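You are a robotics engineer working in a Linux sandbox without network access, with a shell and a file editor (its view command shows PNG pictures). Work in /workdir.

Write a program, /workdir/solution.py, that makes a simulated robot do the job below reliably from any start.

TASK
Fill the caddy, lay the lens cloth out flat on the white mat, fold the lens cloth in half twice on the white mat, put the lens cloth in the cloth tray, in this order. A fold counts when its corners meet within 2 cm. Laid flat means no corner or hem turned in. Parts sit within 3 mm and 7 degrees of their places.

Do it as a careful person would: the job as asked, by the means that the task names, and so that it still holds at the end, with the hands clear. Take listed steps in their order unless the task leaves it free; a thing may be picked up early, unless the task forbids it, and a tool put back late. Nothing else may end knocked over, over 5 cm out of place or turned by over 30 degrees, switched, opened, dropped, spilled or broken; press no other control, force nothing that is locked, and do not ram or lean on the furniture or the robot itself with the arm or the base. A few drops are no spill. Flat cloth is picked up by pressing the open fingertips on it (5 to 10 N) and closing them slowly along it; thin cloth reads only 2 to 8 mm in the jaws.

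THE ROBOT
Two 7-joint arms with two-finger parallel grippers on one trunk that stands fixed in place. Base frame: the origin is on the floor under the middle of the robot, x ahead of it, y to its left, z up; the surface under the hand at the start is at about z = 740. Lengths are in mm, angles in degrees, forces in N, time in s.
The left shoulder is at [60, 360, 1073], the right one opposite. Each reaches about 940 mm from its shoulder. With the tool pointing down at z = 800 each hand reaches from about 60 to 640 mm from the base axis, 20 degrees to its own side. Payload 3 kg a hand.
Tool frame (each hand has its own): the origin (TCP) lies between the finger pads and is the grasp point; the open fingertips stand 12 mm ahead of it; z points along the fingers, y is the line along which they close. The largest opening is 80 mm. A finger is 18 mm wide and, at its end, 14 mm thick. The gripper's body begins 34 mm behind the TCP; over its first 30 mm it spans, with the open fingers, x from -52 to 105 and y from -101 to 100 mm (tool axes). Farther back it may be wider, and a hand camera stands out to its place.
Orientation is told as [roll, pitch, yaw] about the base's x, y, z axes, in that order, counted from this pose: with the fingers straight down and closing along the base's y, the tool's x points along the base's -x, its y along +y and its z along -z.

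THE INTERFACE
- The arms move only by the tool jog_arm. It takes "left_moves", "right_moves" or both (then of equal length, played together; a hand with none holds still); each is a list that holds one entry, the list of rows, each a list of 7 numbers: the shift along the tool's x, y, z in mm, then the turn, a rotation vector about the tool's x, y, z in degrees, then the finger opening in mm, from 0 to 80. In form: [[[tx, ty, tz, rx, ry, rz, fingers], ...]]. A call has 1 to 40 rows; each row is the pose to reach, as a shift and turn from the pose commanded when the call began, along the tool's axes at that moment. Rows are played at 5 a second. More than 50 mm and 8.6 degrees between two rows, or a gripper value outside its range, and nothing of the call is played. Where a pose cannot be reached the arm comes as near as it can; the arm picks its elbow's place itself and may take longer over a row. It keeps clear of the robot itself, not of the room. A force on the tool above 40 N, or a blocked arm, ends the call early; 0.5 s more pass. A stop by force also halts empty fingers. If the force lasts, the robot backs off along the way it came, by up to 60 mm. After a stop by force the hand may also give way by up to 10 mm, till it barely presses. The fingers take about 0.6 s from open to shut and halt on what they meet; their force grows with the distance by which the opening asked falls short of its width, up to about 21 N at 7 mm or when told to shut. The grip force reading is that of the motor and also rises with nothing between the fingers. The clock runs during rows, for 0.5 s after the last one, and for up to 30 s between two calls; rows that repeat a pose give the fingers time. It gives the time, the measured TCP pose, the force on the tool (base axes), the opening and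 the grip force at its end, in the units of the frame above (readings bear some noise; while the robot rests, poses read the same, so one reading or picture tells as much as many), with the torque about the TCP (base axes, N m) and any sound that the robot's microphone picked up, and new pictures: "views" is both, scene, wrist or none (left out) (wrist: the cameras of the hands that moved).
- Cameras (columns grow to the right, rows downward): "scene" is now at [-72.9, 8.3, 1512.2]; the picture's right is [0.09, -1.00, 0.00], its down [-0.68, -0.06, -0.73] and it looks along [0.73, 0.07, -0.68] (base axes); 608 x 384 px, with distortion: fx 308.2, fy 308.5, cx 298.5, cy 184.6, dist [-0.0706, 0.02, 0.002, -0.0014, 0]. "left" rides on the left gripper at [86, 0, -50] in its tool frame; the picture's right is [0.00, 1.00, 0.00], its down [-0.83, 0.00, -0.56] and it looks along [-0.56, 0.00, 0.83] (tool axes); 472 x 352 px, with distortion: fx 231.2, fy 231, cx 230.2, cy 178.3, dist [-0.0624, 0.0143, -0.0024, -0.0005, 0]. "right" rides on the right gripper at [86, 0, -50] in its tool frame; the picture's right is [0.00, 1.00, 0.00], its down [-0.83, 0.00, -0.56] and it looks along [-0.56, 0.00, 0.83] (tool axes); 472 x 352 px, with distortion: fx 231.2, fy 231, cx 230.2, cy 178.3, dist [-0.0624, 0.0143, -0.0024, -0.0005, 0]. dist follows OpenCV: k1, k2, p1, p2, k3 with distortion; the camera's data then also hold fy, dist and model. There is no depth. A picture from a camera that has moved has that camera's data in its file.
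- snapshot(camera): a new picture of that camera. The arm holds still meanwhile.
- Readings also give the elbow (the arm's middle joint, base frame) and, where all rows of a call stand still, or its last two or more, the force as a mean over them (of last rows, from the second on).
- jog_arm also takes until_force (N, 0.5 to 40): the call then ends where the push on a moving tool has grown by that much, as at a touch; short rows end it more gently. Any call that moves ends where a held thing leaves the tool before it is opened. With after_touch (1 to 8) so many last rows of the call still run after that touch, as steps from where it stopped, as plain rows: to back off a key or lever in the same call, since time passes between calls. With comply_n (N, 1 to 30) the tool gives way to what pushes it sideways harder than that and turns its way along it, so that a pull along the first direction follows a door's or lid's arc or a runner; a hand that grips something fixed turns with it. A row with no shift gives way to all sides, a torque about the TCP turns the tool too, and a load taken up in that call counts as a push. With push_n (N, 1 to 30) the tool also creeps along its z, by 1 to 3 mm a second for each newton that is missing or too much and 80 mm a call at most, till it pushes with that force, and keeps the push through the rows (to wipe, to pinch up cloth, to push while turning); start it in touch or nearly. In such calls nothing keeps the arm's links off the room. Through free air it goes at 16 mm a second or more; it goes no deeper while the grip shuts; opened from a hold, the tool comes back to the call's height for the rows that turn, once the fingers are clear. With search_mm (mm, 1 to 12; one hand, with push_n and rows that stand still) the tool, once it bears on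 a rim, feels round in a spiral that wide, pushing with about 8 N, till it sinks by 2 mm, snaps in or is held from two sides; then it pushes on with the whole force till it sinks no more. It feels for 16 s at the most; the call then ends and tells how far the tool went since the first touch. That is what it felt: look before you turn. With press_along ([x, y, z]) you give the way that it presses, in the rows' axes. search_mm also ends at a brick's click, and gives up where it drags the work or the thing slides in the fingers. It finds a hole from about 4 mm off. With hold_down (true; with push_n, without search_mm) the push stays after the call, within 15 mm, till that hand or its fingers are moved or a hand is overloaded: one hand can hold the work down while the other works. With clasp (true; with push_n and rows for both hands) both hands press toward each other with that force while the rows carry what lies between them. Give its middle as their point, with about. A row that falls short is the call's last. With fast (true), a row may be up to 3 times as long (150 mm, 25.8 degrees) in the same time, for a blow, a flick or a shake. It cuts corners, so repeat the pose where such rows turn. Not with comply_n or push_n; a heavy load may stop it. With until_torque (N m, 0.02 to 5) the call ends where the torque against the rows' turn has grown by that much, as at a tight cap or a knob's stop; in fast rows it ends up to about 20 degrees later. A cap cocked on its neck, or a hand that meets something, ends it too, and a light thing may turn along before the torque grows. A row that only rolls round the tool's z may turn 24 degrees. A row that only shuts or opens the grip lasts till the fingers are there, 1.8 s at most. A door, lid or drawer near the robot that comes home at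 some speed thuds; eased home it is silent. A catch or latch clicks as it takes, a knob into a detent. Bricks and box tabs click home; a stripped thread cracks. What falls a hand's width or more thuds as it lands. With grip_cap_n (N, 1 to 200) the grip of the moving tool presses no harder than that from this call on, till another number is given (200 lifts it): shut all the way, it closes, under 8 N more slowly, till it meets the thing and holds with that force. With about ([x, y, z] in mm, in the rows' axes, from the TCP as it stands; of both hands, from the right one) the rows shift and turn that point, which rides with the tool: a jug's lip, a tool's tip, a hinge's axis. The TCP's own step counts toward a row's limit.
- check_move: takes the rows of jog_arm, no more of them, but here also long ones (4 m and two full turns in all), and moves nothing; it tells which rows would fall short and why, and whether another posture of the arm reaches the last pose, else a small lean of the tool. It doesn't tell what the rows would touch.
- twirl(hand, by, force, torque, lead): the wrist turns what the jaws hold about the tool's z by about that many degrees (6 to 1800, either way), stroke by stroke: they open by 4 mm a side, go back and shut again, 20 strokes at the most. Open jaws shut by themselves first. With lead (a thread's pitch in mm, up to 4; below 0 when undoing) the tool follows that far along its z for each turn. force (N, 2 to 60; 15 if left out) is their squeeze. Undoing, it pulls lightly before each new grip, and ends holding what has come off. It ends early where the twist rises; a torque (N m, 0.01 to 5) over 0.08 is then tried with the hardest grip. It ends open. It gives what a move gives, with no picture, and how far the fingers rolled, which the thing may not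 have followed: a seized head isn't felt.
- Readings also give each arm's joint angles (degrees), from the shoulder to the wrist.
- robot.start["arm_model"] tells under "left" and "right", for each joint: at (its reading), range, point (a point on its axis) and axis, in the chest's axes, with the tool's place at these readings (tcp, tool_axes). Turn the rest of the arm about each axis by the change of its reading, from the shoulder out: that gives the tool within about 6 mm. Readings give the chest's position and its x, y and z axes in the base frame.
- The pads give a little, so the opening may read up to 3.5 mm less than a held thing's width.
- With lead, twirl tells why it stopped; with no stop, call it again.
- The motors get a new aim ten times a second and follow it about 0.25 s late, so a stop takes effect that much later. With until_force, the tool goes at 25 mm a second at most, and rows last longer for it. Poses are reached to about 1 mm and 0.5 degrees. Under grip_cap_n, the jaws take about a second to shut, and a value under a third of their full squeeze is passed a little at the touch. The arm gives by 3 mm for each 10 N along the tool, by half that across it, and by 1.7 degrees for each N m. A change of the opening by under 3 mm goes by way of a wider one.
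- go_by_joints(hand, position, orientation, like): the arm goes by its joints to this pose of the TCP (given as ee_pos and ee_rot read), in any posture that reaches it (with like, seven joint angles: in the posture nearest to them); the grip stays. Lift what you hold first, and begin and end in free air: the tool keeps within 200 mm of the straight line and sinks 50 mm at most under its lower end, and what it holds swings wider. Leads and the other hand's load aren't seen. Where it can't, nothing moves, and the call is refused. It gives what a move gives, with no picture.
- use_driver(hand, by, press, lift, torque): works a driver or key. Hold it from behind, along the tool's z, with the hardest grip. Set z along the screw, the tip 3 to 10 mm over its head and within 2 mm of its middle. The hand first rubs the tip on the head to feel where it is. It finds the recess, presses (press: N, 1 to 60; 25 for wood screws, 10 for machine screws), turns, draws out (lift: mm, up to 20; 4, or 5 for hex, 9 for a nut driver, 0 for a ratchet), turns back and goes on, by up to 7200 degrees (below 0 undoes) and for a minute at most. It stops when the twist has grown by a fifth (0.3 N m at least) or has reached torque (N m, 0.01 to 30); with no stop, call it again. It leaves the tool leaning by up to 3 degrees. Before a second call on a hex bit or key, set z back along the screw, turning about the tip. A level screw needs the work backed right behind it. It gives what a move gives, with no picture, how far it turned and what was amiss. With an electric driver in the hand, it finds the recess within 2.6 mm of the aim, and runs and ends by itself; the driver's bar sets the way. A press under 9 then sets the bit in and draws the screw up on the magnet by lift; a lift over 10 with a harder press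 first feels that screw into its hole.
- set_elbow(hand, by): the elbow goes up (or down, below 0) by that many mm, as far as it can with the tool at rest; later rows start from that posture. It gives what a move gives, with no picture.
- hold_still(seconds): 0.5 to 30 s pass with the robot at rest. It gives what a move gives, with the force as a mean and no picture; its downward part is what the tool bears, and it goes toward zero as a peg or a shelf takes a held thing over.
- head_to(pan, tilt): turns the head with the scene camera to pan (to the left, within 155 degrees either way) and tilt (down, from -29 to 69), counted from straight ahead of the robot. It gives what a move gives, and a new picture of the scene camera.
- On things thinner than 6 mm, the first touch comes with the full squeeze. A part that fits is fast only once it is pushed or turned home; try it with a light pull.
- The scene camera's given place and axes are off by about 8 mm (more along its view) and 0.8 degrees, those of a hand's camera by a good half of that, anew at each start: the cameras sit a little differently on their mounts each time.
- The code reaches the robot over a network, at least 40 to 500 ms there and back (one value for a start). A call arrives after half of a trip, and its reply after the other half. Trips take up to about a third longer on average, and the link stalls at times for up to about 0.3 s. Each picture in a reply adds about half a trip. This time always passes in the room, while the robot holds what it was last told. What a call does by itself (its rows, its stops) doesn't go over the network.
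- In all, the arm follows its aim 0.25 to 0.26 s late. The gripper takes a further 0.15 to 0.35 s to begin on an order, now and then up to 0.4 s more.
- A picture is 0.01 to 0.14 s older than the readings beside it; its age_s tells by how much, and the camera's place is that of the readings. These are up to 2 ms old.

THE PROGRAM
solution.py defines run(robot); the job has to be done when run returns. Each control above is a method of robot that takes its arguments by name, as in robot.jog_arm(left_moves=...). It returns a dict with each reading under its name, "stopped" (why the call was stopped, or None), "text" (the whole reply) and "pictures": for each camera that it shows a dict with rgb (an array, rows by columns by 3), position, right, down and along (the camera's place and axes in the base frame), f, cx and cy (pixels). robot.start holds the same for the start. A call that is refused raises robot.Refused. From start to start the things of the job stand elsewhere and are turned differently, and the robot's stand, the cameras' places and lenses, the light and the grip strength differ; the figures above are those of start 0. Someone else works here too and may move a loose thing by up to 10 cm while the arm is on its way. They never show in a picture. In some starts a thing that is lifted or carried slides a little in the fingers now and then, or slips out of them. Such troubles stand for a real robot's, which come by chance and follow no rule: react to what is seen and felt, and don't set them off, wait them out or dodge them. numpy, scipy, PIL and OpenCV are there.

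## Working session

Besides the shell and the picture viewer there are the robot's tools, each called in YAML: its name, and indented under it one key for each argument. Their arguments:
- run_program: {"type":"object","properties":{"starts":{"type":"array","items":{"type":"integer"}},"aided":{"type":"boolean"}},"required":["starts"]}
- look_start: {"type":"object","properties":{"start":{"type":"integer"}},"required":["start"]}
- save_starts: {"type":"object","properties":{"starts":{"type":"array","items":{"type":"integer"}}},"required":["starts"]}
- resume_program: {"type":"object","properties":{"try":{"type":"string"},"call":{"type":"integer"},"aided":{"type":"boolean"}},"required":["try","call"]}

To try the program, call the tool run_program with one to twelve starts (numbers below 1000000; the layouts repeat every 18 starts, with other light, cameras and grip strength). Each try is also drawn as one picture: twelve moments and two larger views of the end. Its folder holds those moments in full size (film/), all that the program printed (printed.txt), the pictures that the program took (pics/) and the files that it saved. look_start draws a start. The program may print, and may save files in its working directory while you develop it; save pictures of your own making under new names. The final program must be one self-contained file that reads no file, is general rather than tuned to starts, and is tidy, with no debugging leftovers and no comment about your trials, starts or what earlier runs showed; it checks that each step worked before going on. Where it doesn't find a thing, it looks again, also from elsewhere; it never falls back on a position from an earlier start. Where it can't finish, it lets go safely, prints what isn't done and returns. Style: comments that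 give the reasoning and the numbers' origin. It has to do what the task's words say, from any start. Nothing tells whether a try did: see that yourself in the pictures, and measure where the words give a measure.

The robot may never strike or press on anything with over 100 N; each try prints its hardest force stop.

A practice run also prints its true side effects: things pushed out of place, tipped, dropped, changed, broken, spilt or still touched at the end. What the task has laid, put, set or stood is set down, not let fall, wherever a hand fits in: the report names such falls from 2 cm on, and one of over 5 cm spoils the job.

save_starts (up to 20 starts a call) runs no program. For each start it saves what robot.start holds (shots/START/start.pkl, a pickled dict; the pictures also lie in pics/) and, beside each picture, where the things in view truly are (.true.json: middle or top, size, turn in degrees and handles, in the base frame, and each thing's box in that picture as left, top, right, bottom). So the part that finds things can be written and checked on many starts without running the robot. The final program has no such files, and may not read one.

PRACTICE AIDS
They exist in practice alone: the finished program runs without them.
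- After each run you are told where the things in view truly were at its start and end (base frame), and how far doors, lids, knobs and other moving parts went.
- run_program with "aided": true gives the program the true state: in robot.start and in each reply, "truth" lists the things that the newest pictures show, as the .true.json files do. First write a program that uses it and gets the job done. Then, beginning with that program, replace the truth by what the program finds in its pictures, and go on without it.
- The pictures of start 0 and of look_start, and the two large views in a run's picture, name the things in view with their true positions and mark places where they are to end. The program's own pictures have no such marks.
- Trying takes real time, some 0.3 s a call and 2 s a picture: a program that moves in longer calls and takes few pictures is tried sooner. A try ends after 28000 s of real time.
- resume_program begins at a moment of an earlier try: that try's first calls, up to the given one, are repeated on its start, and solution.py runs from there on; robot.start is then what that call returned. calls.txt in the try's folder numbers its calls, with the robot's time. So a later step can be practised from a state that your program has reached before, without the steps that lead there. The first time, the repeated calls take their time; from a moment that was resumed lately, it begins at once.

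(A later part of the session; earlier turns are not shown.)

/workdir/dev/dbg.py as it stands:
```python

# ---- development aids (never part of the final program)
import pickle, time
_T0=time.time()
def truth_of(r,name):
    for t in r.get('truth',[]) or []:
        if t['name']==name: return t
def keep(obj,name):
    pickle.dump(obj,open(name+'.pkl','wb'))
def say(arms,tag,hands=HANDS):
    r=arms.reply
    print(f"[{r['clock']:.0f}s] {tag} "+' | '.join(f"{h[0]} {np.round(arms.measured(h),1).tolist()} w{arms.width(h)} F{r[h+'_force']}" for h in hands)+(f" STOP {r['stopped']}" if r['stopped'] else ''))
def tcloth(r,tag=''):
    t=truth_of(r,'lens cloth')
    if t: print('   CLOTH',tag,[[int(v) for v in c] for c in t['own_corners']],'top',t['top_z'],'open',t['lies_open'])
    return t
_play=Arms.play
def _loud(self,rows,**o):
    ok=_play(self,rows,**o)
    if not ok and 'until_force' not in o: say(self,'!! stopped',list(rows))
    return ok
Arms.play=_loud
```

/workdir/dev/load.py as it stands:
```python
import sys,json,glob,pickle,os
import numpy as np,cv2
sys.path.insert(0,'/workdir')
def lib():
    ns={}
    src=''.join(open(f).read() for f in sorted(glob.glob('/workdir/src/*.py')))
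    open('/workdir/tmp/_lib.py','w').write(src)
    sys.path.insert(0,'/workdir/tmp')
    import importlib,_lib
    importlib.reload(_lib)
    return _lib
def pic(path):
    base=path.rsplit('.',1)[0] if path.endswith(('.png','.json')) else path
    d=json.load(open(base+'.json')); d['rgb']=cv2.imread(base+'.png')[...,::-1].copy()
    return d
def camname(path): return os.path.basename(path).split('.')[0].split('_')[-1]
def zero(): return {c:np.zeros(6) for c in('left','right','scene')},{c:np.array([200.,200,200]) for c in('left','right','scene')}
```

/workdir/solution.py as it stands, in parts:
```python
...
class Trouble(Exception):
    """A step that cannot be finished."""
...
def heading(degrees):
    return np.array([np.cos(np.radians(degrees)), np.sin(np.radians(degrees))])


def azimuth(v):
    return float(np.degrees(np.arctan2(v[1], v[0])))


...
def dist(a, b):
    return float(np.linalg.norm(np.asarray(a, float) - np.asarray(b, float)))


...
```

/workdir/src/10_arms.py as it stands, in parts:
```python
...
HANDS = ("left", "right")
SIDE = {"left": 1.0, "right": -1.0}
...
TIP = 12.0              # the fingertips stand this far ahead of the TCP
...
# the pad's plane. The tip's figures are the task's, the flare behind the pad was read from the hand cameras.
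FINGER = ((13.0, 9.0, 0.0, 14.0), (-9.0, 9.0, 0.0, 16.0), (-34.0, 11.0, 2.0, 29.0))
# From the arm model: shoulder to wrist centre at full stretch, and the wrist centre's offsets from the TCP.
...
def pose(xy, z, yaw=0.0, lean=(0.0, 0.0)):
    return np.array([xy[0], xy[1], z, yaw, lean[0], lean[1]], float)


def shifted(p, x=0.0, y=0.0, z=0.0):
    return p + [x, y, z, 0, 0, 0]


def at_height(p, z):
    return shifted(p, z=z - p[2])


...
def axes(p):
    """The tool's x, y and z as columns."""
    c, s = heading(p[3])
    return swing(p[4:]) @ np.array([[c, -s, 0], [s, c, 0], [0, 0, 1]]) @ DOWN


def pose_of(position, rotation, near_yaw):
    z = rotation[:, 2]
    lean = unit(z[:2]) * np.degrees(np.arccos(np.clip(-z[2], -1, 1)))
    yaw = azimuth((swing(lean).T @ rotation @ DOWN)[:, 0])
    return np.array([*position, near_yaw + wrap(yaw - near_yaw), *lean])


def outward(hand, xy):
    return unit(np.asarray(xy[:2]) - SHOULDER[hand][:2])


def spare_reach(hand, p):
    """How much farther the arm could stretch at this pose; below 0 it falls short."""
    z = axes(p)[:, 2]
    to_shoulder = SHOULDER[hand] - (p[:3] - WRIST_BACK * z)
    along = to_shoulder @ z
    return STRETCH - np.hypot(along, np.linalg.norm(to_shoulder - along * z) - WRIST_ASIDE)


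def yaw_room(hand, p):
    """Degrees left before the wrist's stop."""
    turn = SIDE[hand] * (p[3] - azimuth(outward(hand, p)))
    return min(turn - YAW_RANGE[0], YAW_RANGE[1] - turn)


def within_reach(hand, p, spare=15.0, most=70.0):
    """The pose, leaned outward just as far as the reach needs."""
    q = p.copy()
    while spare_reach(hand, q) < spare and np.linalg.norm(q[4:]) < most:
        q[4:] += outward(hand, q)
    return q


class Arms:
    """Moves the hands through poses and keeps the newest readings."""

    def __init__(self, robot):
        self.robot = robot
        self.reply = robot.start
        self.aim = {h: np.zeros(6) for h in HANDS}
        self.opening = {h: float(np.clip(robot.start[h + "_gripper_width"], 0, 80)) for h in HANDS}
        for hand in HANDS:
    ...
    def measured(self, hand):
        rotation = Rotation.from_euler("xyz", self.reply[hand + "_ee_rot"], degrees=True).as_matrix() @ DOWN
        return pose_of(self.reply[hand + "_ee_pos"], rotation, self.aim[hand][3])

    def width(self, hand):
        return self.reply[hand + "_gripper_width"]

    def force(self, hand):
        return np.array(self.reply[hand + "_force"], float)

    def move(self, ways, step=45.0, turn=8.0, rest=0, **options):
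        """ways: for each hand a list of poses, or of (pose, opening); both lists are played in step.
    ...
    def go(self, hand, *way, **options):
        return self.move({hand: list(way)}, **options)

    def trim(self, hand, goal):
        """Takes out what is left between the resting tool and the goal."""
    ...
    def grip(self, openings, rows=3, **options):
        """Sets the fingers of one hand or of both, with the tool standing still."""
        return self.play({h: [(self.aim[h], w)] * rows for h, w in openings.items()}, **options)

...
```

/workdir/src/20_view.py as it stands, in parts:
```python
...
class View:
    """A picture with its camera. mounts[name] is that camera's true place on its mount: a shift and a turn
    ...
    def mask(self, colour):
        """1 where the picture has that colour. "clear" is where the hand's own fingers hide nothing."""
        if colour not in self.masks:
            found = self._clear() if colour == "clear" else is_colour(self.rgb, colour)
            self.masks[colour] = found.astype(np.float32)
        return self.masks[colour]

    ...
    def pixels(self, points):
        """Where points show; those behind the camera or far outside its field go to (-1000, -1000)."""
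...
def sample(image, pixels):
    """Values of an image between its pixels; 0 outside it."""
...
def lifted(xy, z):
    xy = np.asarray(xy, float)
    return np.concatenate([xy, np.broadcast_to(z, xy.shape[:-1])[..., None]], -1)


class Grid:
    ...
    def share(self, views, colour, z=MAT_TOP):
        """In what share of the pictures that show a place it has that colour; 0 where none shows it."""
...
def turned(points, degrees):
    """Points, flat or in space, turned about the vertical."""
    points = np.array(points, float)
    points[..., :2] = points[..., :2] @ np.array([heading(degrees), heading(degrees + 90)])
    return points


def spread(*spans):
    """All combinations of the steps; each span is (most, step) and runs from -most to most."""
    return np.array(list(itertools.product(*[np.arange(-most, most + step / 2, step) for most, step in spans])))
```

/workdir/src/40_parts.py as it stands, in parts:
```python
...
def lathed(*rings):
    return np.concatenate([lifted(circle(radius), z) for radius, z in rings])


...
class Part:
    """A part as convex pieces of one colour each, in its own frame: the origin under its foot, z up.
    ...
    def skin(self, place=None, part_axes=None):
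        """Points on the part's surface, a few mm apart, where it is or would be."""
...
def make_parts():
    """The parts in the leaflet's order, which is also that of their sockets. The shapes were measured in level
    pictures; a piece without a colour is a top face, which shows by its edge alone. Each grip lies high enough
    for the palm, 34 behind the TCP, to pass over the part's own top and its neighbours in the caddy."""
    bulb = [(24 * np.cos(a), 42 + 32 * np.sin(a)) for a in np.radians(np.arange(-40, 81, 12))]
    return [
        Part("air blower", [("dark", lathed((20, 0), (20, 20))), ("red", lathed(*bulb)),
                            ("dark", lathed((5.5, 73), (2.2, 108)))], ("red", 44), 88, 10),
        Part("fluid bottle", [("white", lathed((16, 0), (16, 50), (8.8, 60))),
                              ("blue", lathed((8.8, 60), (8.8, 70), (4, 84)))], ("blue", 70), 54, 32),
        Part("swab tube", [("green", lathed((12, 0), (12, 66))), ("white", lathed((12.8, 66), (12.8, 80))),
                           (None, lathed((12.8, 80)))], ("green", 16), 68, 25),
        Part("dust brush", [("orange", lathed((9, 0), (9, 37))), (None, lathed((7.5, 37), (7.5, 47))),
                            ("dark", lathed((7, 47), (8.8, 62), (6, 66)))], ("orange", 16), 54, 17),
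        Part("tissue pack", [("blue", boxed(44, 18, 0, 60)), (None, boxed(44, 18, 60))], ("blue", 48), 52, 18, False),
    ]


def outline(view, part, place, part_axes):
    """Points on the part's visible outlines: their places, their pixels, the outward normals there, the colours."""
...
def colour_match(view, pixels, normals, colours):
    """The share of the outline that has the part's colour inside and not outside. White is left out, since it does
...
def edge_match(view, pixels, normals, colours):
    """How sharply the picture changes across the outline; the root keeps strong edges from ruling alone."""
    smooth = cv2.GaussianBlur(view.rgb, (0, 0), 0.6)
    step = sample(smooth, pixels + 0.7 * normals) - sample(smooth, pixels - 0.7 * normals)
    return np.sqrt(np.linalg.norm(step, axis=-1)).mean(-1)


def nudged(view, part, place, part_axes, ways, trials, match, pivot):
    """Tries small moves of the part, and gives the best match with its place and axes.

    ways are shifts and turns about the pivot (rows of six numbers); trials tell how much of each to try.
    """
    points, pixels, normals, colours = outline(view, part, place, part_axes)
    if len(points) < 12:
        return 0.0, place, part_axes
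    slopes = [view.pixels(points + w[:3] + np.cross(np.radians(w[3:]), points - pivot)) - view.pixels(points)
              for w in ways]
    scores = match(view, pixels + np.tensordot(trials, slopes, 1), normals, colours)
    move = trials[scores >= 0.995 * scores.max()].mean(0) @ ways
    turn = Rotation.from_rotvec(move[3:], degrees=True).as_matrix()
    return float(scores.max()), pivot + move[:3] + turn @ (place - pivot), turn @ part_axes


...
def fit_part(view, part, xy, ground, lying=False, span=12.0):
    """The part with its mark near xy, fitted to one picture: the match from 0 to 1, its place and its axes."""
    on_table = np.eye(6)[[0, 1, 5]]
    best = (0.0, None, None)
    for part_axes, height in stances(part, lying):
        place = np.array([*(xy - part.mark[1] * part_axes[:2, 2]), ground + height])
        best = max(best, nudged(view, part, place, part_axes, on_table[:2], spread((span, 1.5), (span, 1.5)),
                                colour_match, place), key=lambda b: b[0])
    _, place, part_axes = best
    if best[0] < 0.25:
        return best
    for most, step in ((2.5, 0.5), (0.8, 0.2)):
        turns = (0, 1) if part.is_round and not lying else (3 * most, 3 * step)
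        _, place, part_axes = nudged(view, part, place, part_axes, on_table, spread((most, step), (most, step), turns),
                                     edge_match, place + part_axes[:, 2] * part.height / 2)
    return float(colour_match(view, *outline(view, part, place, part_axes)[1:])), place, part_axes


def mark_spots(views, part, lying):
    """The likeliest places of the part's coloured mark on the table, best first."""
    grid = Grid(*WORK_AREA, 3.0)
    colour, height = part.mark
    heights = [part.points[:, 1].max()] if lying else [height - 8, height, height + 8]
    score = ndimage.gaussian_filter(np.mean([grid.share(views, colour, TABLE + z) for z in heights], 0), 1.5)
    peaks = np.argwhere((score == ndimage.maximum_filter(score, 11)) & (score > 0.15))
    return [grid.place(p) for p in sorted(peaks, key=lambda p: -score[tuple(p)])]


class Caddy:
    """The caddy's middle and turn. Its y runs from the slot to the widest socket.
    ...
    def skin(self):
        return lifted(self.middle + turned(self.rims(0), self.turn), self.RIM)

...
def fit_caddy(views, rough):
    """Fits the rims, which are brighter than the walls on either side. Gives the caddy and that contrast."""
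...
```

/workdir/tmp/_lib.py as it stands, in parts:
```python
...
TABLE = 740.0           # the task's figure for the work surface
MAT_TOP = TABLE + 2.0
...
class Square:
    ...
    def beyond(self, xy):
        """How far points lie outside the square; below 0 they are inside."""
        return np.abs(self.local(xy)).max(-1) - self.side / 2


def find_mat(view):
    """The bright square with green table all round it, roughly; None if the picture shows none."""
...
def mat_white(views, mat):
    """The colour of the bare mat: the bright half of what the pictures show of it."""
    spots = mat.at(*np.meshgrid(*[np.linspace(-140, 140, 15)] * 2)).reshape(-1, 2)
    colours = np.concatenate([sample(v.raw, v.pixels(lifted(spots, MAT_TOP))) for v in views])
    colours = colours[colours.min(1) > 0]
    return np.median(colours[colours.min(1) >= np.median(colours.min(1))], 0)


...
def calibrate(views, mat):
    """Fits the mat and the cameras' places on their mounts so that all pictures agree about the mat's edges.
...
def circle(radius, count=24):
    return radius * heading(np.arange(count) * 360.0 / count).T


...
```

View /workdir/tmp/a.png

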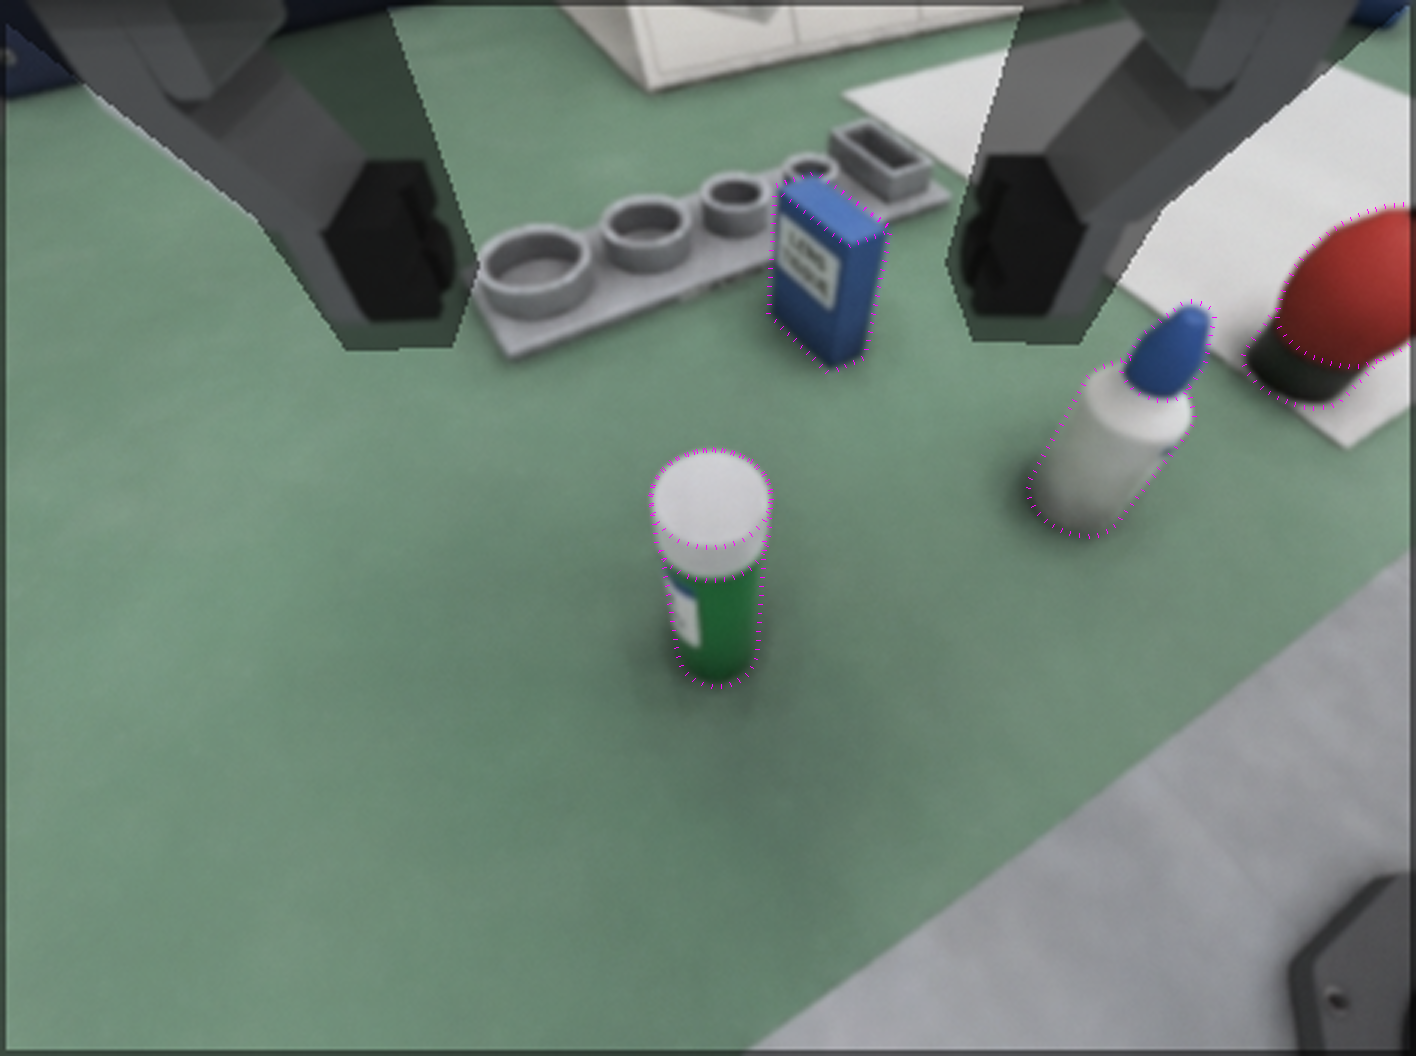

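```bash
cd /workdir; python3 - <<'EOF'
s=open('src/40_parts.py').read()
s=s.replace('''        Part("swab tube", [("green", lathed((12, 0), (12, 66))), ("white", lathed((12.8, 66), (12.8, 80))),
                           (None, lathed((12.8, 80)))], ("green", 16), 68, 25),''','''        Part("swab tube", [("green", lathed((12, 0), (12, 24))), (None, lathed((12, 24), (12, 66))),
                           ("white", lathed((12.8, 66), (12.8, 80))), (None, lathed((12.8, 80)))], ("green", 12), 68, 25),''')
s=s.replace('''a piece without a colour is a top face, which shows by its edge alone.''','''a piece without a colour, a top face or a label, counts by its edges alone.''')
s=s.replace('''def nudged(''','''def whole_match(view, pixels, normals, colours):
    return colour_match(view, pixels, normals, colours) + 2 * edge_match(view, pixels, normals, colours)


def nudged(''')
s=s.replace('''                                colour_match, place), key=lambda b: b[0])
    _, place, part_axes = best
    if best[0] < 0.25:
        return best
''','''                                whole_match, place), key=lambda b: b[0])
    _, place, part_axes = best
    if place is None:
        return best
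''')
s=s.replace('''    peaks = np.argwhere(''','''    # The tray is blue too, but no part has a patch 70 across.
    wide = ndimage.minimum_filter(grid.share(views, colour) > 0.4, 23)
    score[ndimage.maximum_filter(wide, 60)] = 0
    peaks = np.argwhere(''')
s=s.replace('''smooth = cv2.GaussianBlur(view.rgb, (0, 0), 0.6)
    step = sample(smooth, pixels + 0.7 * normals) - sample(smooth, pixels - 0.7 * normals)''','''step = sample(view.rgb, pixels + 0.9 * normals) - sample(view.rgb, pixels - 0.9 * normals)''')
open('src/40_parts.py','w').write(s)
s=open('src/10_arms.py').read()
s=s.replace('''FINGER = ((13.0, 9.0, 0.0, 14.0), (-9.0, 9.0, 0.0, 16.0), (-34.0, 11.0, 2.0, 29.0))''','''FINGER = ((12.0, 9.0, 0.0, 14.0), (-9.0, 9.0, 0.0, 16.0), (-34.0, 11.0, 6.0, 30.0))
PALM = ((-52.0, 105.0), (-101.0, 101.0), (-200.0, -34.0))      # the task's figures, taken on up to the wrist''')
s=s.replace('''class Arms:''','''def hand_gap(p, opening, points):
    """The least room between the hand and these points; below 0 they would touch."""
    q = (points - p[:3]) @ axes(p)
    heights, half, inner, outer = np.array(FINGER[::-1]).T
    x, y, z = abs(q[:, 0]), abs(q[:, 1]) - opening / 2, q[:, 2]
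    fingers = [x - np.interp(z, heights, half), np.interp(z, heights, inner) - y, y - np.interp(z, heights, outer),
               z - TIP]
    low, high = np.array(PALM).T
    return float(min(np.max(fingers, 0).min(), np.maximum(low - q, q - high).max(1).min()))


def palm_height(p):
    """The height of the palm's lowest corner."""
    return p[2] + (np.array(list(itertools.product(*PALM))) @ axes(p)[2]).min()


class Arms:''')
open('src/10_arms.py','w').write(s)
EOF
python3 dev/t_parts.py | cut -c1-2,60-
cat > src/50_bench.py <<'EOF'

# ------------------------------------------------------------------------------------------ the bench

class Bench:
    """What all steps share: the arms, the cameras and the mat."""

    def __init__(self, robot):
        self.robot, self.arms = robot, Arms(robot)
        self.mounts = {name: np.zeros(6) for name in (*HANDS, "scene")}
        self.whites = {name: np.full(3, 200.0) for name in self.mounts}
        self.mat, self.first_views = None, []

    def look(self, name):
        self.arms.reply = reply = self.robot.snapshot(camera=name)
        hand = (self.arms.measured(name), self.arms.width(name)) if name in HANDS else ()
        return View(name, reply["pictures"][name], self.mounts, self.whites, *hand)

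    def rest_pose(self, hand):
        """Beside the table's front corner, where the arm hides nothing from the head."""
        return pose((400, 650 * SIDE[hand]), 1050)

    def park(self, *hands):
        self.arms.move({h: [at_height(self.arms.aim[h], max(self.arms.aim[h][2], 950)), self.rest_pose(h)]
                        for h in hands})

    def ground(self, xy):
        return MAT_TOP if self.mat.beyond(xy) < 0 else TABLE

    def survey(self):
        """Finds the mat, and learns from it where the cameras truly sit and how they show white."""
        self.arms.move({h: [(self.rest_pose(h), 80)] for h in HANDS})
        for head in (None, (0, 43), (30, 43), (-30, 43)):
            if head:
                self.robot.head_to(pan=head[0], tilt=head[1])
            scene = self.look("scene")
            mat = find_mat(scene)
            if mat is None:
                continue
            views = [scene] + self.mat_views(mat)
            for name in self.whites:
                self.whites[name] = mat_white([v for v in views if v.name == name], mat)
            # Good fits leave a tenth of a pixel.
            self.mat, misfit = calibrate(views, mat)
            if misfit < 0.4:
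                self.first_views = views
                return
            self.park(*HANDS)
        raise Trouble("the white mat was not found")

    def mat_views(self, mat):
        """Each hand looks at the mat from its side and from the front; the left, which needs the finest aim for
        the caddy, looks across it the other way too."""
        def over(hand, ahead, aside, z, yaw):
            return within_reach(hand, pose(mat.middle + [ahead, aside * SIDE[hand]], z, yaw * SIDE[hand]))

        views = []
        for place in ((-80, 190, 970, -90), (-140, 220, 1000, 0)):
            self.arms.move({h: [over(h, *place)] for h in HANDS}, rest=4)
            views += [self.look(h) for h in HANDS]
        across = over("left", -50, 40, 960, 75 + azimuth(outward("left", mat.middle)))
        self.arms.move({"left": [across], "right": [self.rest_pose("right")]}, rest=4)
        return views + [self.look("left")]

EOF
cat > src/60_caddy.py <<'EOF'

# ----------------------------------------------------------------------------------- filling the caddy

class Filling:
    """Stands the parts in their sockets, one by one."""

    CLEAR = TABLE + 128     # over the tallest thing, the blower in its socket, with 14 to spare
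    SURE = 0.45             # right fits match 0.6 and more, wrong ones under 0.3

    def __init__(self, bench):
        self.bench, self.arms = bench, bench.arms
        self.parts, self.caddy, self.hand = make_parts(), None, "left"

    def run(self):
        self.find_caddy()
        for part in self.parts:
            self.seek(part, self.bench.first_views)
        for _ in range(3):
            for index, part in enumerate(self.parts):
                for _ in range(5):
                    if self.seated(index):
                        break
                    self.transfer(index)
                else:
                    raise Trouble(f"the {part.name} is not in the caddy")
            if self.check():
                return
        raise Trouble("the caddy is not filled")

    # ---- looking

    def above(self, p):
        """The pose raised till fingertips and palm pass over everything on the table."""
        return shifted(p, z=self.CLEAR - min(p[2] - TIP, palm_height(p)))

    def travel(self, goal, opening):
        here = self.arms.aim[self.hand]
        self.arms.go(self.hand, at_height(here, max(here[2], self.above(here)[2])), (goal, opening), rest=3)

    def look_at(self, xy, yaw=0.0, z=905.0):
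        """A picture with xy in its middle, where the camera's axis meets things 25 tall."""
        back = 0.675 * (z + 50 - TABLE - 25) - 86
        self.travel(within_reach(self.hand, pose(xy - back * heading(yaw), z, yaw)), 80)
        return self.bench.look(self.hand)

    def sweep(self):
        """Pictures of the table round the caddy and the mat, for when a thing is not where it was."""
        aside = SIDE[self.hand] * np.array([0, 1.0])
        middle = self.bench.mat.middle + [-60, 0]
        for offset, yaw in ((300, 0), (100, -40), (500, 30), (300, -90), (-150, -30)):
            yield self.look_at(middle + offset * aside, yaw * SIDE[self.hand], 1000)

    def find_caddy(self):
        views = list(self.bench.first_views)
        for extra in itertools.chain([None], self.sweep()):
            views += [extra] if extra else []
            rough = find_caddy(views, self.bench.mat)
            if rough is None:
                continue
            # The rims stand out by about 0.18 where the fit is right, and by under 0.1 elsewhere.
            view = self.look_at(rough.middle)
            self.caddy, contrast = fit_caddy([view], rough)
            if contrast > 0.12:
                return
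        raise Trouble("the caddy was not found")

    def seek(self, part, views, lying=False):
        """Looks for the part in these pictures, and notes where it is. Tells whether it was found."""
        close = [v for v in views if v.tool is not None]
        best = (self.SURE, None, None)
        for spot in mark_spots(views, part, lying)[:4]:
            seeing = [v for v in close if sample(v.mask("clear"), v.pixels(lifted([spot], TABLE + 30)))[0] > 0.5]
            for view in sorted(seeing, key=lambda v: dist(v.place[:2], spot))[:2]:
                fit = fit_part(view, part, spot, self.bench.ground(spot), lying, span=18)
                if fit[0] > best[0] and not self.taken(part, fit[1]):
                    best = fit
        if best[1] is not None:
            part.place, part.axes = best[1:]
        return best[1] is not None

    def taken(self, part, place):
        return any(p is not part and p.place is not None and self.seated(i) and dist(p.place[:2], place[:2]) < 20
                   for i, p in enumerate(self.parts))

    def search(self, part):
        part.place = None
        for view in self.sweep():
            if self.seek(part, [view]):
                return
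        raise Trouble(f"the {part.name} was not found")

    def refit(self, part, view, span=12.0):
        """Fits the part anew near where it was. Tells whether it is still there."""
        mark = (part.place + part.mark[1] * part.axes[:, 2])[:2]
        match, place, part_axes = fit_part(view, part, mark, self.bench.ground(mark), not part.upright, span)
        if match > self.SURE:
            part.place, part.axes = place, part_axes
        return match > self.SURE

    def seated(self, index):
        part = self.parts[index]
        return (part.place is not None and part.upright and dist(part.place[:2], self.caddy.socket(index)) < 3
                and abs(part.place[2] - Caddy.FLOOR) < 3)

    def confirm(self, index, view):
        """Tells whether the picture shows the part down in its socket."""
        part, socket = self.parts[index], lifted(self.caddy.socket(index), Caddy.FLOOR)
        upright = turned(np.eye(3), self.caddy.turn).T
        ways = np.eye(6)[:3]
        _, place, _ = nudged(view, part, socket, upright, ways, spread((1, 1), (1, 1), (20, 1)), edge_match, socket)
        return abs(place[2] - socket[2]) < 4 and colour_match(view, *outline(view, part, place, upright)[1:]) > 0.2

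    def check(self):
        """A last look at the whole caddy; a part that does not show in its socket is sought again."""
        view = self.look_at(self.caddy.middle, 0, 950)
        for index, part in enumerate(self.parts):
            if not self.confirm(index, view):
                part.place = None
        return all(self.seated(i) for i in range(len(self.parts)))

    # ---- planning

    def obstacles(self, part):
        return np.concatenate([self.caddy.skin()] + [p.skin() for p in self.parts
                                                     if p is not part and p.place is not None])

    def worth(self, p, opening, obstacles):
        """How good a gripping pose is: room round the hand first, then reach. Below 0 it will not do."""
        near = obstacles[np.linalg.norm(obstacles[:, :2] - p[:2], axis=1) < 190]
        gaps = [hand_gap(shifted(p, z=z), opening, near) for z in (0, 15, 30, 50)] if len(near) else []
        gap, reach = min(gaps + [palm_height(p) - MAT_TOP - 10]), spare_reach(self.hand, p)
        if gap < 2 or reach < 6 or yaw_room(self.hand, p) < 0:
            return min(gap - 2, reach - 6, yaw_room(self.hand, p)) - 50
        return min(gap, 12) + min(reach, 30) / 4

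    def plan(self, index):
        """The poses for taking the part and for setting it down, and the opening for taking it.

        The hand may lean about the line along which it closes, by the same angle in both; the part stays upright.
        """
        part, obstacles = self.parts[index], self.obstacles(self.parts[index])

        def best(xy, z, yaws, lean, opening, near_yaw):
            poses = [pose(xy, z + part.grip, yaw, lean * heading(yaw)) for yaw in yaws]
            return max(((self.worth(p, opening, obstacles) - 0.01 * abs(p[3] - near_yaw), p) for p in poses),
                       key=lambda c: c[0])

        any_yaw, both_ends = np.arange(-225, 226, 15), np.array([-360, -180, 0, 180])
        plans = []
        for lean, room in itertools.product((0, 10, 20, 30, -10, -20), (18, 10)):
            put_worth, put = best(self.caddy.socket(index), Caddy.FLOOR, any_yaw if part.is_round
                                  else self.caddy.turn + both_ends, lean, part.width + 10, 0)
            take_worth, take = best(part.place, part.place[2], any_yaw if part.is_round
                                    else azimuth(part.axes[:, 0]) + both_ends, lean, part.width + room, put[3])
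            plans.append((put_worth + take_worth - 0.08 * abs(lean) + 0.3 * room, take, put, part.width + room))
        return max(plans, key=lambda p: p[0])[1:]

    def carry_height(self, part, take, put):
        """How high the part's foot is carried: as low as clears the way, so that little can come of a slip."""
        obstacles, radius = self.obstacles(part), np.linalg.norm(part.points[:, :2], axis=1).max()
        for foot in np.arange(Caddy.RIM + 8, self.CLEAR, 12):
            way = [at_height(take + (put - take) * t, foot + part.grip) for t in np.linspace(0, 1, 25)]
            tall = obstacles[obstacles[:, 2] > foot - 7, :2]
            hand_gaps = [hand_gap(p, part.width, obstacles) for p in way]
            if (min(hand_gaps) >= min(10, hand_gaps[0], hand_gaps[-1])
                    and all(np.all(np.linalg.norm(tall - p[:2], axis=1) > radius + 9) for p in way[1:-1])):
                return foot
        return self.CLEAR

    # ---- doing

    def transfer(self, index):
        """One try at taking the part to its socket. Whatever comes of it, the hand ends empty."""
        part = self.parts[index]
        if part.place is None:
            self.search(part)
        taken = self.take(index)
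        if taken is None:
            return
        put, held = taken
        foot = self.carry_height(part, self.arms.aim[self.hand], put)
        over = at_height(put, Caddy.RIM + 8 + part.grip)
        carried = self.arms.go(self.hand, at_height(self.arms.aim[self.hand], foot + part.grip),
                               at_height(put, foot + part.grip), over, step=25, rest=3)
        seated = carried and self.holds(part) and self.insert(index, over, held)
        self.arms.grip({self.hand: part.width + 10}, rows=2)
        self.arms.go(self.hand, self.above(self.arms.aim[self.hand]), step=30, rest=1)
        view = self.bench.look(self.hand)
        if seated and self.confirm(index, view):
            part.place, part.axes = lifted(self.caddy.socket(index), Caddy.FLOOR), turned(np.eye(3), self.caddy.turn).T
        elif not self.seek(part, [view]):
            part.place = None

    def holds(self, part):
        # The pads give by up to 3.5.
        return part.width - 6 < self.arms.width(self.hand) < part.width + 4

    def take(self, index):
        """Grips the part. Gives the pose for setting it down and the part's place in the hand, or None."""
        part, arms, hand = self.parts[index], self.arms, self.hand
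        # The part may have been moved meanwhile, so the aim is taken from straight above it.
        for _ in range(4):
            take, put, opening = self.plan(index)
            if dist(arms.aim[hand][:2], take[:2]) < 15 and dist(arms.aim[hand][3:], take[3:]) < 8:
                break
            self.travel(self.above(take), opening)
            view = self.bench.look(hand)
            if not self.refit(part, view) and not self.seek(part, [view]):
                self.search(part)
        arms.go(hand, (self.above(take), opening), take, step=25, rest=3)
        if not self.refit(part, self.bench.look(hand), 6) or dist(part.place[:2], take[:2]) > 5:
            arms.go(hand, self.above(take), step=30)
            self.seek(part, [self.bench.look(hand)])
            return None
        take[:2] = part.place[:2]
        arms.trim(hand, take)
        arms.grip({hand: 0}, rows=2)
        view = self.bench.look(hand)
        if not self.holds(part) or not self.refit(part, view, 3):
            arms.grip({hand: opening}, rows=2)
            arms.go(hand, self.above(take), step=30)
            return None
        tool_axes = axes(view.tool)
        return put, ((part.place - view.tool[:3]) @ tool_axes, tool_axes.T @ part.axes)

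    def in_hand(self, part, view, held):
        """The part's place in the hand now. Between flat pads it can only slide and swing in their plane."""
        tool, tool_axes = view.tool[:3], axes(view.tool)
        place, part_axes = tool + tool_axes @ held[0], tool_axes @ held[1]
        ways = np.array([[0, 0, 1, 0, 0, 0], [0, 0, 0, *tool_axes[:, 1]], [*heading(view.tool[3]), 0, 0, 0, 0]])
        before = float(edge_match(view, *outline(view, part, place, part_axes)[1:]))
        _, new_place, new_axes = nudged(view, part, place, part_axes, ways, spread((15, 1.5), (20, 2), (6, 1.5)),
                                        whole_match, tool)
        for size in (2.0, 0.6):
            match, new_place, new_axes = nudged(view, part, new_place, new_axes, ways,
                                                spread(*[(size, size / 4)] * 3), edge_match, tool)
        self.slip = (before, match, np.round(new_place - place, 1))
        # Along the camera's view the fit is soft, so a move is believed only where it fits clearly better.
        if match > 1.12 * before:
            return (new_place - tool) @ tool_axes, tool_axes.T @ new_axes
        return held

    def insert(self, index, over, held):
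        """Lowers the held part into its socket. Tells whether it stands on the socket's floor."""
        part, arms, hand = self.parts[index], self.arms, self.hand
        socket = self.caddy.socket(index)
        for attempt in range(3):
            held = self.in_hand(part, self.bench.look(hand), held)
            # Turn the hand so that the part stands plumb, then bring its foot over the socket.
            now = arms.aim[hand]
            plumb = Rotation.from_rotvec(np.cross(axes(now) @ held[1][:, 2], [0, 0, 1])).as_matrix() @ axes(now)
            over = pose_of(lifted(socket, Caddy.RIM + 6) - plumb @ held[0], plumb, now[3])
            arms.go(hand, at_height(over, max(over[2], now[2])), over, step=10, rest=3)
            arms.trim(hand, over)
            down = shifted(over, z=Caddy.FLOOR - Caddy.RIM - 6)
            arms.go(hand, shifted(down, z=-3), step=3, until_force=4)
            self.note = (attempt, np.round(arms.measured(hand)[:3] - down[:3], 1), arms.force(hand))
            if not self.holds(part):
                return False
            if arms.measured(hand)[2] < down[2] + 4:
                return True
            # It bears on the rim: feel round for the hole.
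            press = axes(arms.aim[hand]).T @ [0, 0, -1.0]
            arms.grip({hand: 0}, rows=2, push_n=6, search_mm=4, press_along=press.tolist())
            if arms.measured(hand)[2] < down[2] + 4:
                return True
            arms.go(hand, over, step=10, rest=3)
        return False

EOF
cat > dev/log.py <<'EOF'

_LOG=open('log.txt','w')
def log(*a):
    print(*a,file=_LOG); _LOG.flush()
def fmt(v):
    if isinstance(v,np.ndarray): return str(np.round(v,1).tolist()) if v.size<=12 else f'<{v.shape}>'
    if isinstance(v,(float,np.floating)): return f'{v:.2f}'
    if isinstance(v,(list,tuple)): return '('+', '.join(fmt(x) for x in v[:8])+')'
    if isinstance(v,dict): return '{'+', '.join(f'{k}:{fmt(x)}' for k,x in v.items())+'}'
    if hasattr(v,'name'): return str(v.name)
    return str(v)[:60]
_CLOCK=[0,0]
def trace(cls,*names):
    for n in names:
        def mk(f,n=n):
            def g(self,*a,**k):
                r=f(self,*a,**k); log(f'[{_CLOCK[0]:.0f}s c{_CLOCK[1]}] {n}{fmt(a)} -> {fmt(r)}'); return r
            return g
        setattr(cls,n,mk(getattr(cls,n)))
class Spy:
    def __init__(s,r): s._r=r; s.start=r.start; s.Refused=r.Refused
    def __getattr__(s,n):
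        f=getattr(s._r,n)
        def g(**k):
            r=f(**k); _CLOCK[1]+=1
            if isinstance(r,dict) and 'clock' in r:
                _CLOCK[0]=r['clock']
                if r.get('stopped') and not ('until_force' in k and 'touch' in str(r['stopped'])) : log(f'[{r["clock"]:.0f}s c{_CLOCK[1]}] !! {n} stopped: {r["stopped"]}')
                if r.get('sound'): log('   sound',r['sound'])
            return r
        return g
_look=Bench.look; _SHOTS=[]
def _look2(self,name):
    v=_look(self,name); r=self.arms.reply
    _SHOTS.append(dict(name=name,pic=r['pictures'][name],tool=v.tool,opening=v.opening,truth=r.get('truth'),clock=r['clock'],call=_CLOCK[1]))
    v.shot=len(_SHOTS)-1; v.truth=r.get('truth'); return v
Bench.look=_look2
def save_all(bench):
    keep(dict(shots=_SHOTS,mounts=bench.mounts,whites=bench.whites,mat=bench.mat and (bench.mat.middle,bench.mat.turn,bench.mat.side)),'all')
EOF
python3 - <<'EOF'
s=open('/workdir/dev/dbg.py').read()
s=s[:s.index('_play=Arms.play')]
open('/workdir/dev/dbg.py','w').write(s)
EOF
cat > dev/e3.py <<'EOF'

trace(Filling,'seek','plan','refit','carry_height','confirm','check','take','search','holds')
_ih=Filling.in_hand
def _ih2(self,part,view,held):
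    r=_ih(self,part,view,held); t=truth_of({'truth':view.truth},part.name)
    mid=view.tool[:3]+axes(view.tool)@(r[0]+r[1][:,2]*part.height/2)
    log(f'  in_hand shot {view.shot}',part.name,fmt(self.slip),'changed' if r is not held else 'same','est-true',t and fmt(mid-t['centre']),t and t['tilt']); return r
Filling.in_hand=_ih2
_ins=Filling.insert
def _ins2(self,*a):
    r=_ins(self,*a); log('  insert',r,fmt(self.note)); 
    if self.note[0] or not r or self.note[1][2]>4: print('insert',a[0],r,fmt(self.note))
    return r
Filling.insert=_ins2
def run(robot):
    b=Bench(Spy(robot))
    try:
        b.survey(); f=Filling(b); f.run(); print('filled')
    except Trouble as e: print('TROUBLE',e)
    finally: save_all(b); print(round(time.time()-_T0))
EOF
cat > dev/mk.sh <<'EOF'
#!/bin/bash
cd /workdir; cat $(ls src/*.py | grep -v 99_) dev/dbg.py dev/log.py "$@" > solution.py; python3 -c "import py_compile;py_compile.compile('solution.py',doraise=True)" && python3 -m pyflakes solution.py 2>/dev/null | head
EOF
chmod +x dev/mk.sh; dev/mk.sh dev/e3.py
cat > dev/t_plan.py <<'EOF'
import sys,time; sys.path.insert(0,'/workdir/dev')
from load import *
L=lib()
np.set_printoptions(suppress=True,precision=0,linewidth=200)
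class B: pass
for s in range(18):
    T={}
    for f in glob.glob(f'/workdir/shots/{s}/pics/*.true.json'):
        d=json.load(open(f))
        for t in (d if isinstance(d,list) else d.get('things',d)): T[t['name']]=t
    if 'white mat' not in T: print(s,'no mat'); continue
    b=B(); b.arms=None; f=L.Filling(b); f.caddy=L.Caddy(np.array(T['white mat']['top'][:2])+[70,315],0)
    for p in f.parts:
        if p.name in T: t=T[p.name]; p.place=np.array([*t['centre'][:2],t['foot_top_z'][0]]); p.axes=L.turned(np.eye(3),t['yaw']).T
    line=f'{s}:'; t0=time.time()
    for i,p in enumerate(f.parts):
        if p.place is not None:
            take,put,op=f.plan(i); ob=f.obstacles(p)
            line+=f' | y{take[3]:.0f}>{put[3]:.0f} l{take[4:]@L.heading(take[3]):.0f} w{f.worth(take,op,ob):.0f},{f.worth(put,p.width+10,ob):.0f} h{f.carry_height(p,take,put):.0f}'
        p.place=L.lifted(f.caddy.socket(i),746); p.axes=np.eye(3)
    print(line,f'{time.time()-t0:.1f}s')
EOF
python3 dev/t_plan.py
```

```text
0 1.3s | #0/1 9 0.96 | #0/8 4 1.00 | #0/1 11 0.62 | #0/1 1 0.85 | #0/7 8 0.91 0.7 0.7s
1 0s | #0/1 2 0.92 | #1/8 2 1.00 | #0/1 7 1.00 | #0/1 4 0.83 | #0/9 11 0.92 0.3 0.6s
2 0s | #0/1 4 0.94 | #0/11 3 1.00 | #0/2 6 0.60 | #0/1 4 0.85 | #0/7 4 0.98 -0.3 0.5s
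5 0s | #0/1 5 0.90 | #1/6 2 1.00 | #0/2 2 0.04 | #0/1 1 0.90 | #0/7 7 1.00 0.2 0.6s
6 0s | #0/1 4 0.94 | #1/8 2 1.00 | #0/1 2 0.00 | #0/1 2 0.52 | #0/4 14 0.99 0.4 0.5s
7 9s | #0/1 9 0.94 | #2/9 2 1.00 | #0/1 1 0.44 | #0/1 1 0.85 | #0/5 6 0.97 -0.4 0.5s
8 9s | #0/1 4 0.94 | #0/16 0 1.00 | #0/1 3 0.24 | #0/1 3 0.86 | #0/8 15 0.95 -0.2 0.5s
9 s | #0/1 3 0.91 | #2/10 1 1.00 | #0/1 0 0.68 | #0/1 2 0.77 | #0/10 4 0.99 -0.6 0.5s
10 | #0/1 8 0.89 | #0/41 1 1.00 | #0/2 6 0.59 | #0/1 1 0.77 | #0/6 9 0.91 -0.0 0.5s
11.0s | #0/1 6 0.95 | #1/8 1 1.00 | #0/1 4 1.00 | #0/1 1 0.66 | #0/5 9 0.76 -1.9 0.6s
13s | #0/1 2 0.93 | #1/6 2 1.00 | #0/1 7 0.57 | #0/1 0 0.85 | #0/6 13 0.98 -0.4 0.5s
14s | #0/1 8 0.89 | #0/5 2 1.00 | #0/1 7 0.82 | #0/1 2 0.85 | #1/7 11 0.97 0.2 0.5s
ai0.96]
fl.  ]
sw]
du
ti  ]
ai
fl
sw
du
ti
0: | y0>0 l0 w20,20 h772 | y-60>105 l20 w20,17 h820 | y60>60 l0 w20,20 h772 | y60>60 l10 w20,19 h772 | y-55>0 l0 w20,11 h820 3.2s
1: | y0>0 l0 w20,20 h808 | y-45>75 l20 w20,15 h868 | y60>60 l20 w20,18 h772 | y45>45 l10 w20,8 h772 | y-48>0 l20 w20,11 h820 2.9s
2: | y0>0 l0 w20,20 h772 | y45>90 l30 w20,20 h820 | y60>60 l0 w20,20 h772 | y-60>-60 l-10 w20,19 h772 | y-73>0 l0 w20,11 h772 2.6s
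3: | y0>0 l10 w20,20 h832 | y-15>90 l30 w20,20 h820 | y60>60 l0 w20,20 h772 | y60>60 l10 w20,19 h772 | y60>0 l0 w20,11 h784 3.1s
4: | y0>0 l10 w20,20 h772 | y60>105 l10 w16,10 h832 | y60>60 l0 w20,20 h772 | y60>60 l10 w20,19 h772 | y-57>0 l0 w20,11 h820 3.5s
5: | y0>0 l10 w20,20 h772 | y105>90 l20 w20,19 h772 | y60>60 l0 w20,20 h772 | y60>60 l10 w20,19 h772 | y85>0 l10 w-64,11 h844 2.8s
6: | y0>0 l10 w20,20 h772 | y75>90 l30 w20,20 h796 | y60>60 l0 w20,20 h820 | y60>60 l10 w20,19 h772 | y80>0 l0 w20,11 h820 2.1s
7: | y0>0 l10 w20,20 h832 | y90>90 l30 w20,20 h772 | y60>60 l0 w20,20 h772 | y75>60 l10 w20,19 h796 | y-86>0 l0 w20,11 h820 2.7s
8: | y0>0 l0 w20,20 h772 | y45>90 l20 w19,19 h820 | y60>60 l0 w20,20 h820 | y60>60 l10 w20,19 h772 | y62>0 l0 w20,11 h784 2.6s
9: | y0>0 l10 w20,20 h772 | y30>90 l30 w20,20 h808 | y60>60 l0 w20,20 h772 | y0>60 l10 w20,19 h844 | y3>0 l0 w20,11 h820 3.0s
10: | y0>0 l0 w20,20 h772 | y75>90 l30 w20,20 h772 | y60>60 l0 w20,20 h772 | y60>60 l10 w20,19 h772 | y-57>0 l0 w20,11 h820 2.4s
11: | y0>0 l0 w20,20 h772 | y75>75 l20 w20,17 h784 | y60>60 l0 w20,20 h772 | y60>60 l10 w20,19 h772 | y21>0 l0 w20,11 h820 2.7s
12: | y0>0 l0 w20,20 h772 | y-45>90 l30 w20,20 h832 | y60>60 l0 w20,20 h772 | y-60>-60 l-10 w20,19 h808 | y-44>0 l0 w20,11 h820 3.4s
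13: | y0>0 l10 w20,20 h772 | y-120>90 l20 w20,19 h808 | y60>60 l0 w20,19 h772 | y60>60 l10 w20,19 h808 | y-6>0 l0 w20,11 h820 3.5s
14: | y0>0 l10 w20,20 h820 | y60>75 l20 w20,16 h808 | y60>60 l0 w20,20 h808 | y60>60 l10 w20,19 h772 | y2>0 l0 w20,11 h820 3.5s
15: | y0>0 l0 w20,20 h772 | y-150>90 l30 w20,20 h772 | y60>60 l0 w20,20 h772 | y-30>-60 l-10 w20,19 h844 | y1>0 l0 w20,11 h772 2.9s
16: | y0>0 l0 w20,20 h772 | y75>75 l20 w20,17 h820 | y60>60 l0 w20,20 h808 | y60>60 l10 w20,19 h772 | y3>0 l0 w20,11 h784 2.9s
17: | y0>0 l10 w20,20 h772 | y90>90 l30 w20,20 h808 | y60>60 l0 w20,20 h772 | y60>60 l10 w20,19 h772 | y-32>0 l0 w20,11 h772 3.0s
```

```bash
cd /workdir; cat > dev/t_sw.py <<'EOF'
import sys,time; sys.path.insert(0,'/workdir/dev')
from load import *
L=lib()
C=pickle.load(open('/workdir/tmp/cal.pkl','rb')); ims=[];ms=[]
for s in (0,5,6,7,8,13):
    D,m,w,mat=C[s]; T={t['name']:t for t in D['scene'][2]}; c,p,_,tool=D['swab tube']; v=L.View(c,p,m,w,tool); P=L.make_parts()[2]; t=T[P.name]
    sc,pl,ax=L.fit_part(v,P,np.array(t['centre'][:2]),t['foot_top_z'][0]); print(s,sc,pl[:2]-t['centre'][:2])
    _,px,nn,col=L.outline(v,P,pl,ax); o=px.mean(0).astype(int)-[30,50]
    for out,img in((ims,v.rgb),(ms,v.mask('green')[...,None]*np.ones(3))):
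        im=cv2.resize(np.clip(img[o[1]:o[1]+100,o[0]:o[0]+60]*230,0,255).astype(np.uint8)[...,::-1],None,fx=4,fy=4,interpolation=cv2.INTER_NEAREST)
        for a,n,k in zip(px-o,nn,col):
            if k=='green': cv2.circle(im,tuple(((a-2.5*n)*4+2).astype(int)),1,(255,0,255),-1)
        out.append(im[::-1,::-1])
cv2.imwrite('/workdir/tmp/a.png',np.vstack([np.hstack(ims),np.hstack(ms)]))
EOF
python3 dev/t_sw.py
```

```text
0 0.620849609375 [-0.25 -0.6 ]
5 0.0345865897834301 [-0.3  -0.65]
6 0.0462646484375 [ 1.05 -1.2 ]
7 0.4368489682674408 [ 8.3 -5. ]
8 0.24169921875 [ 7.5 -3.7]
13 0.5668308138847351 [0.6  1.15]
```

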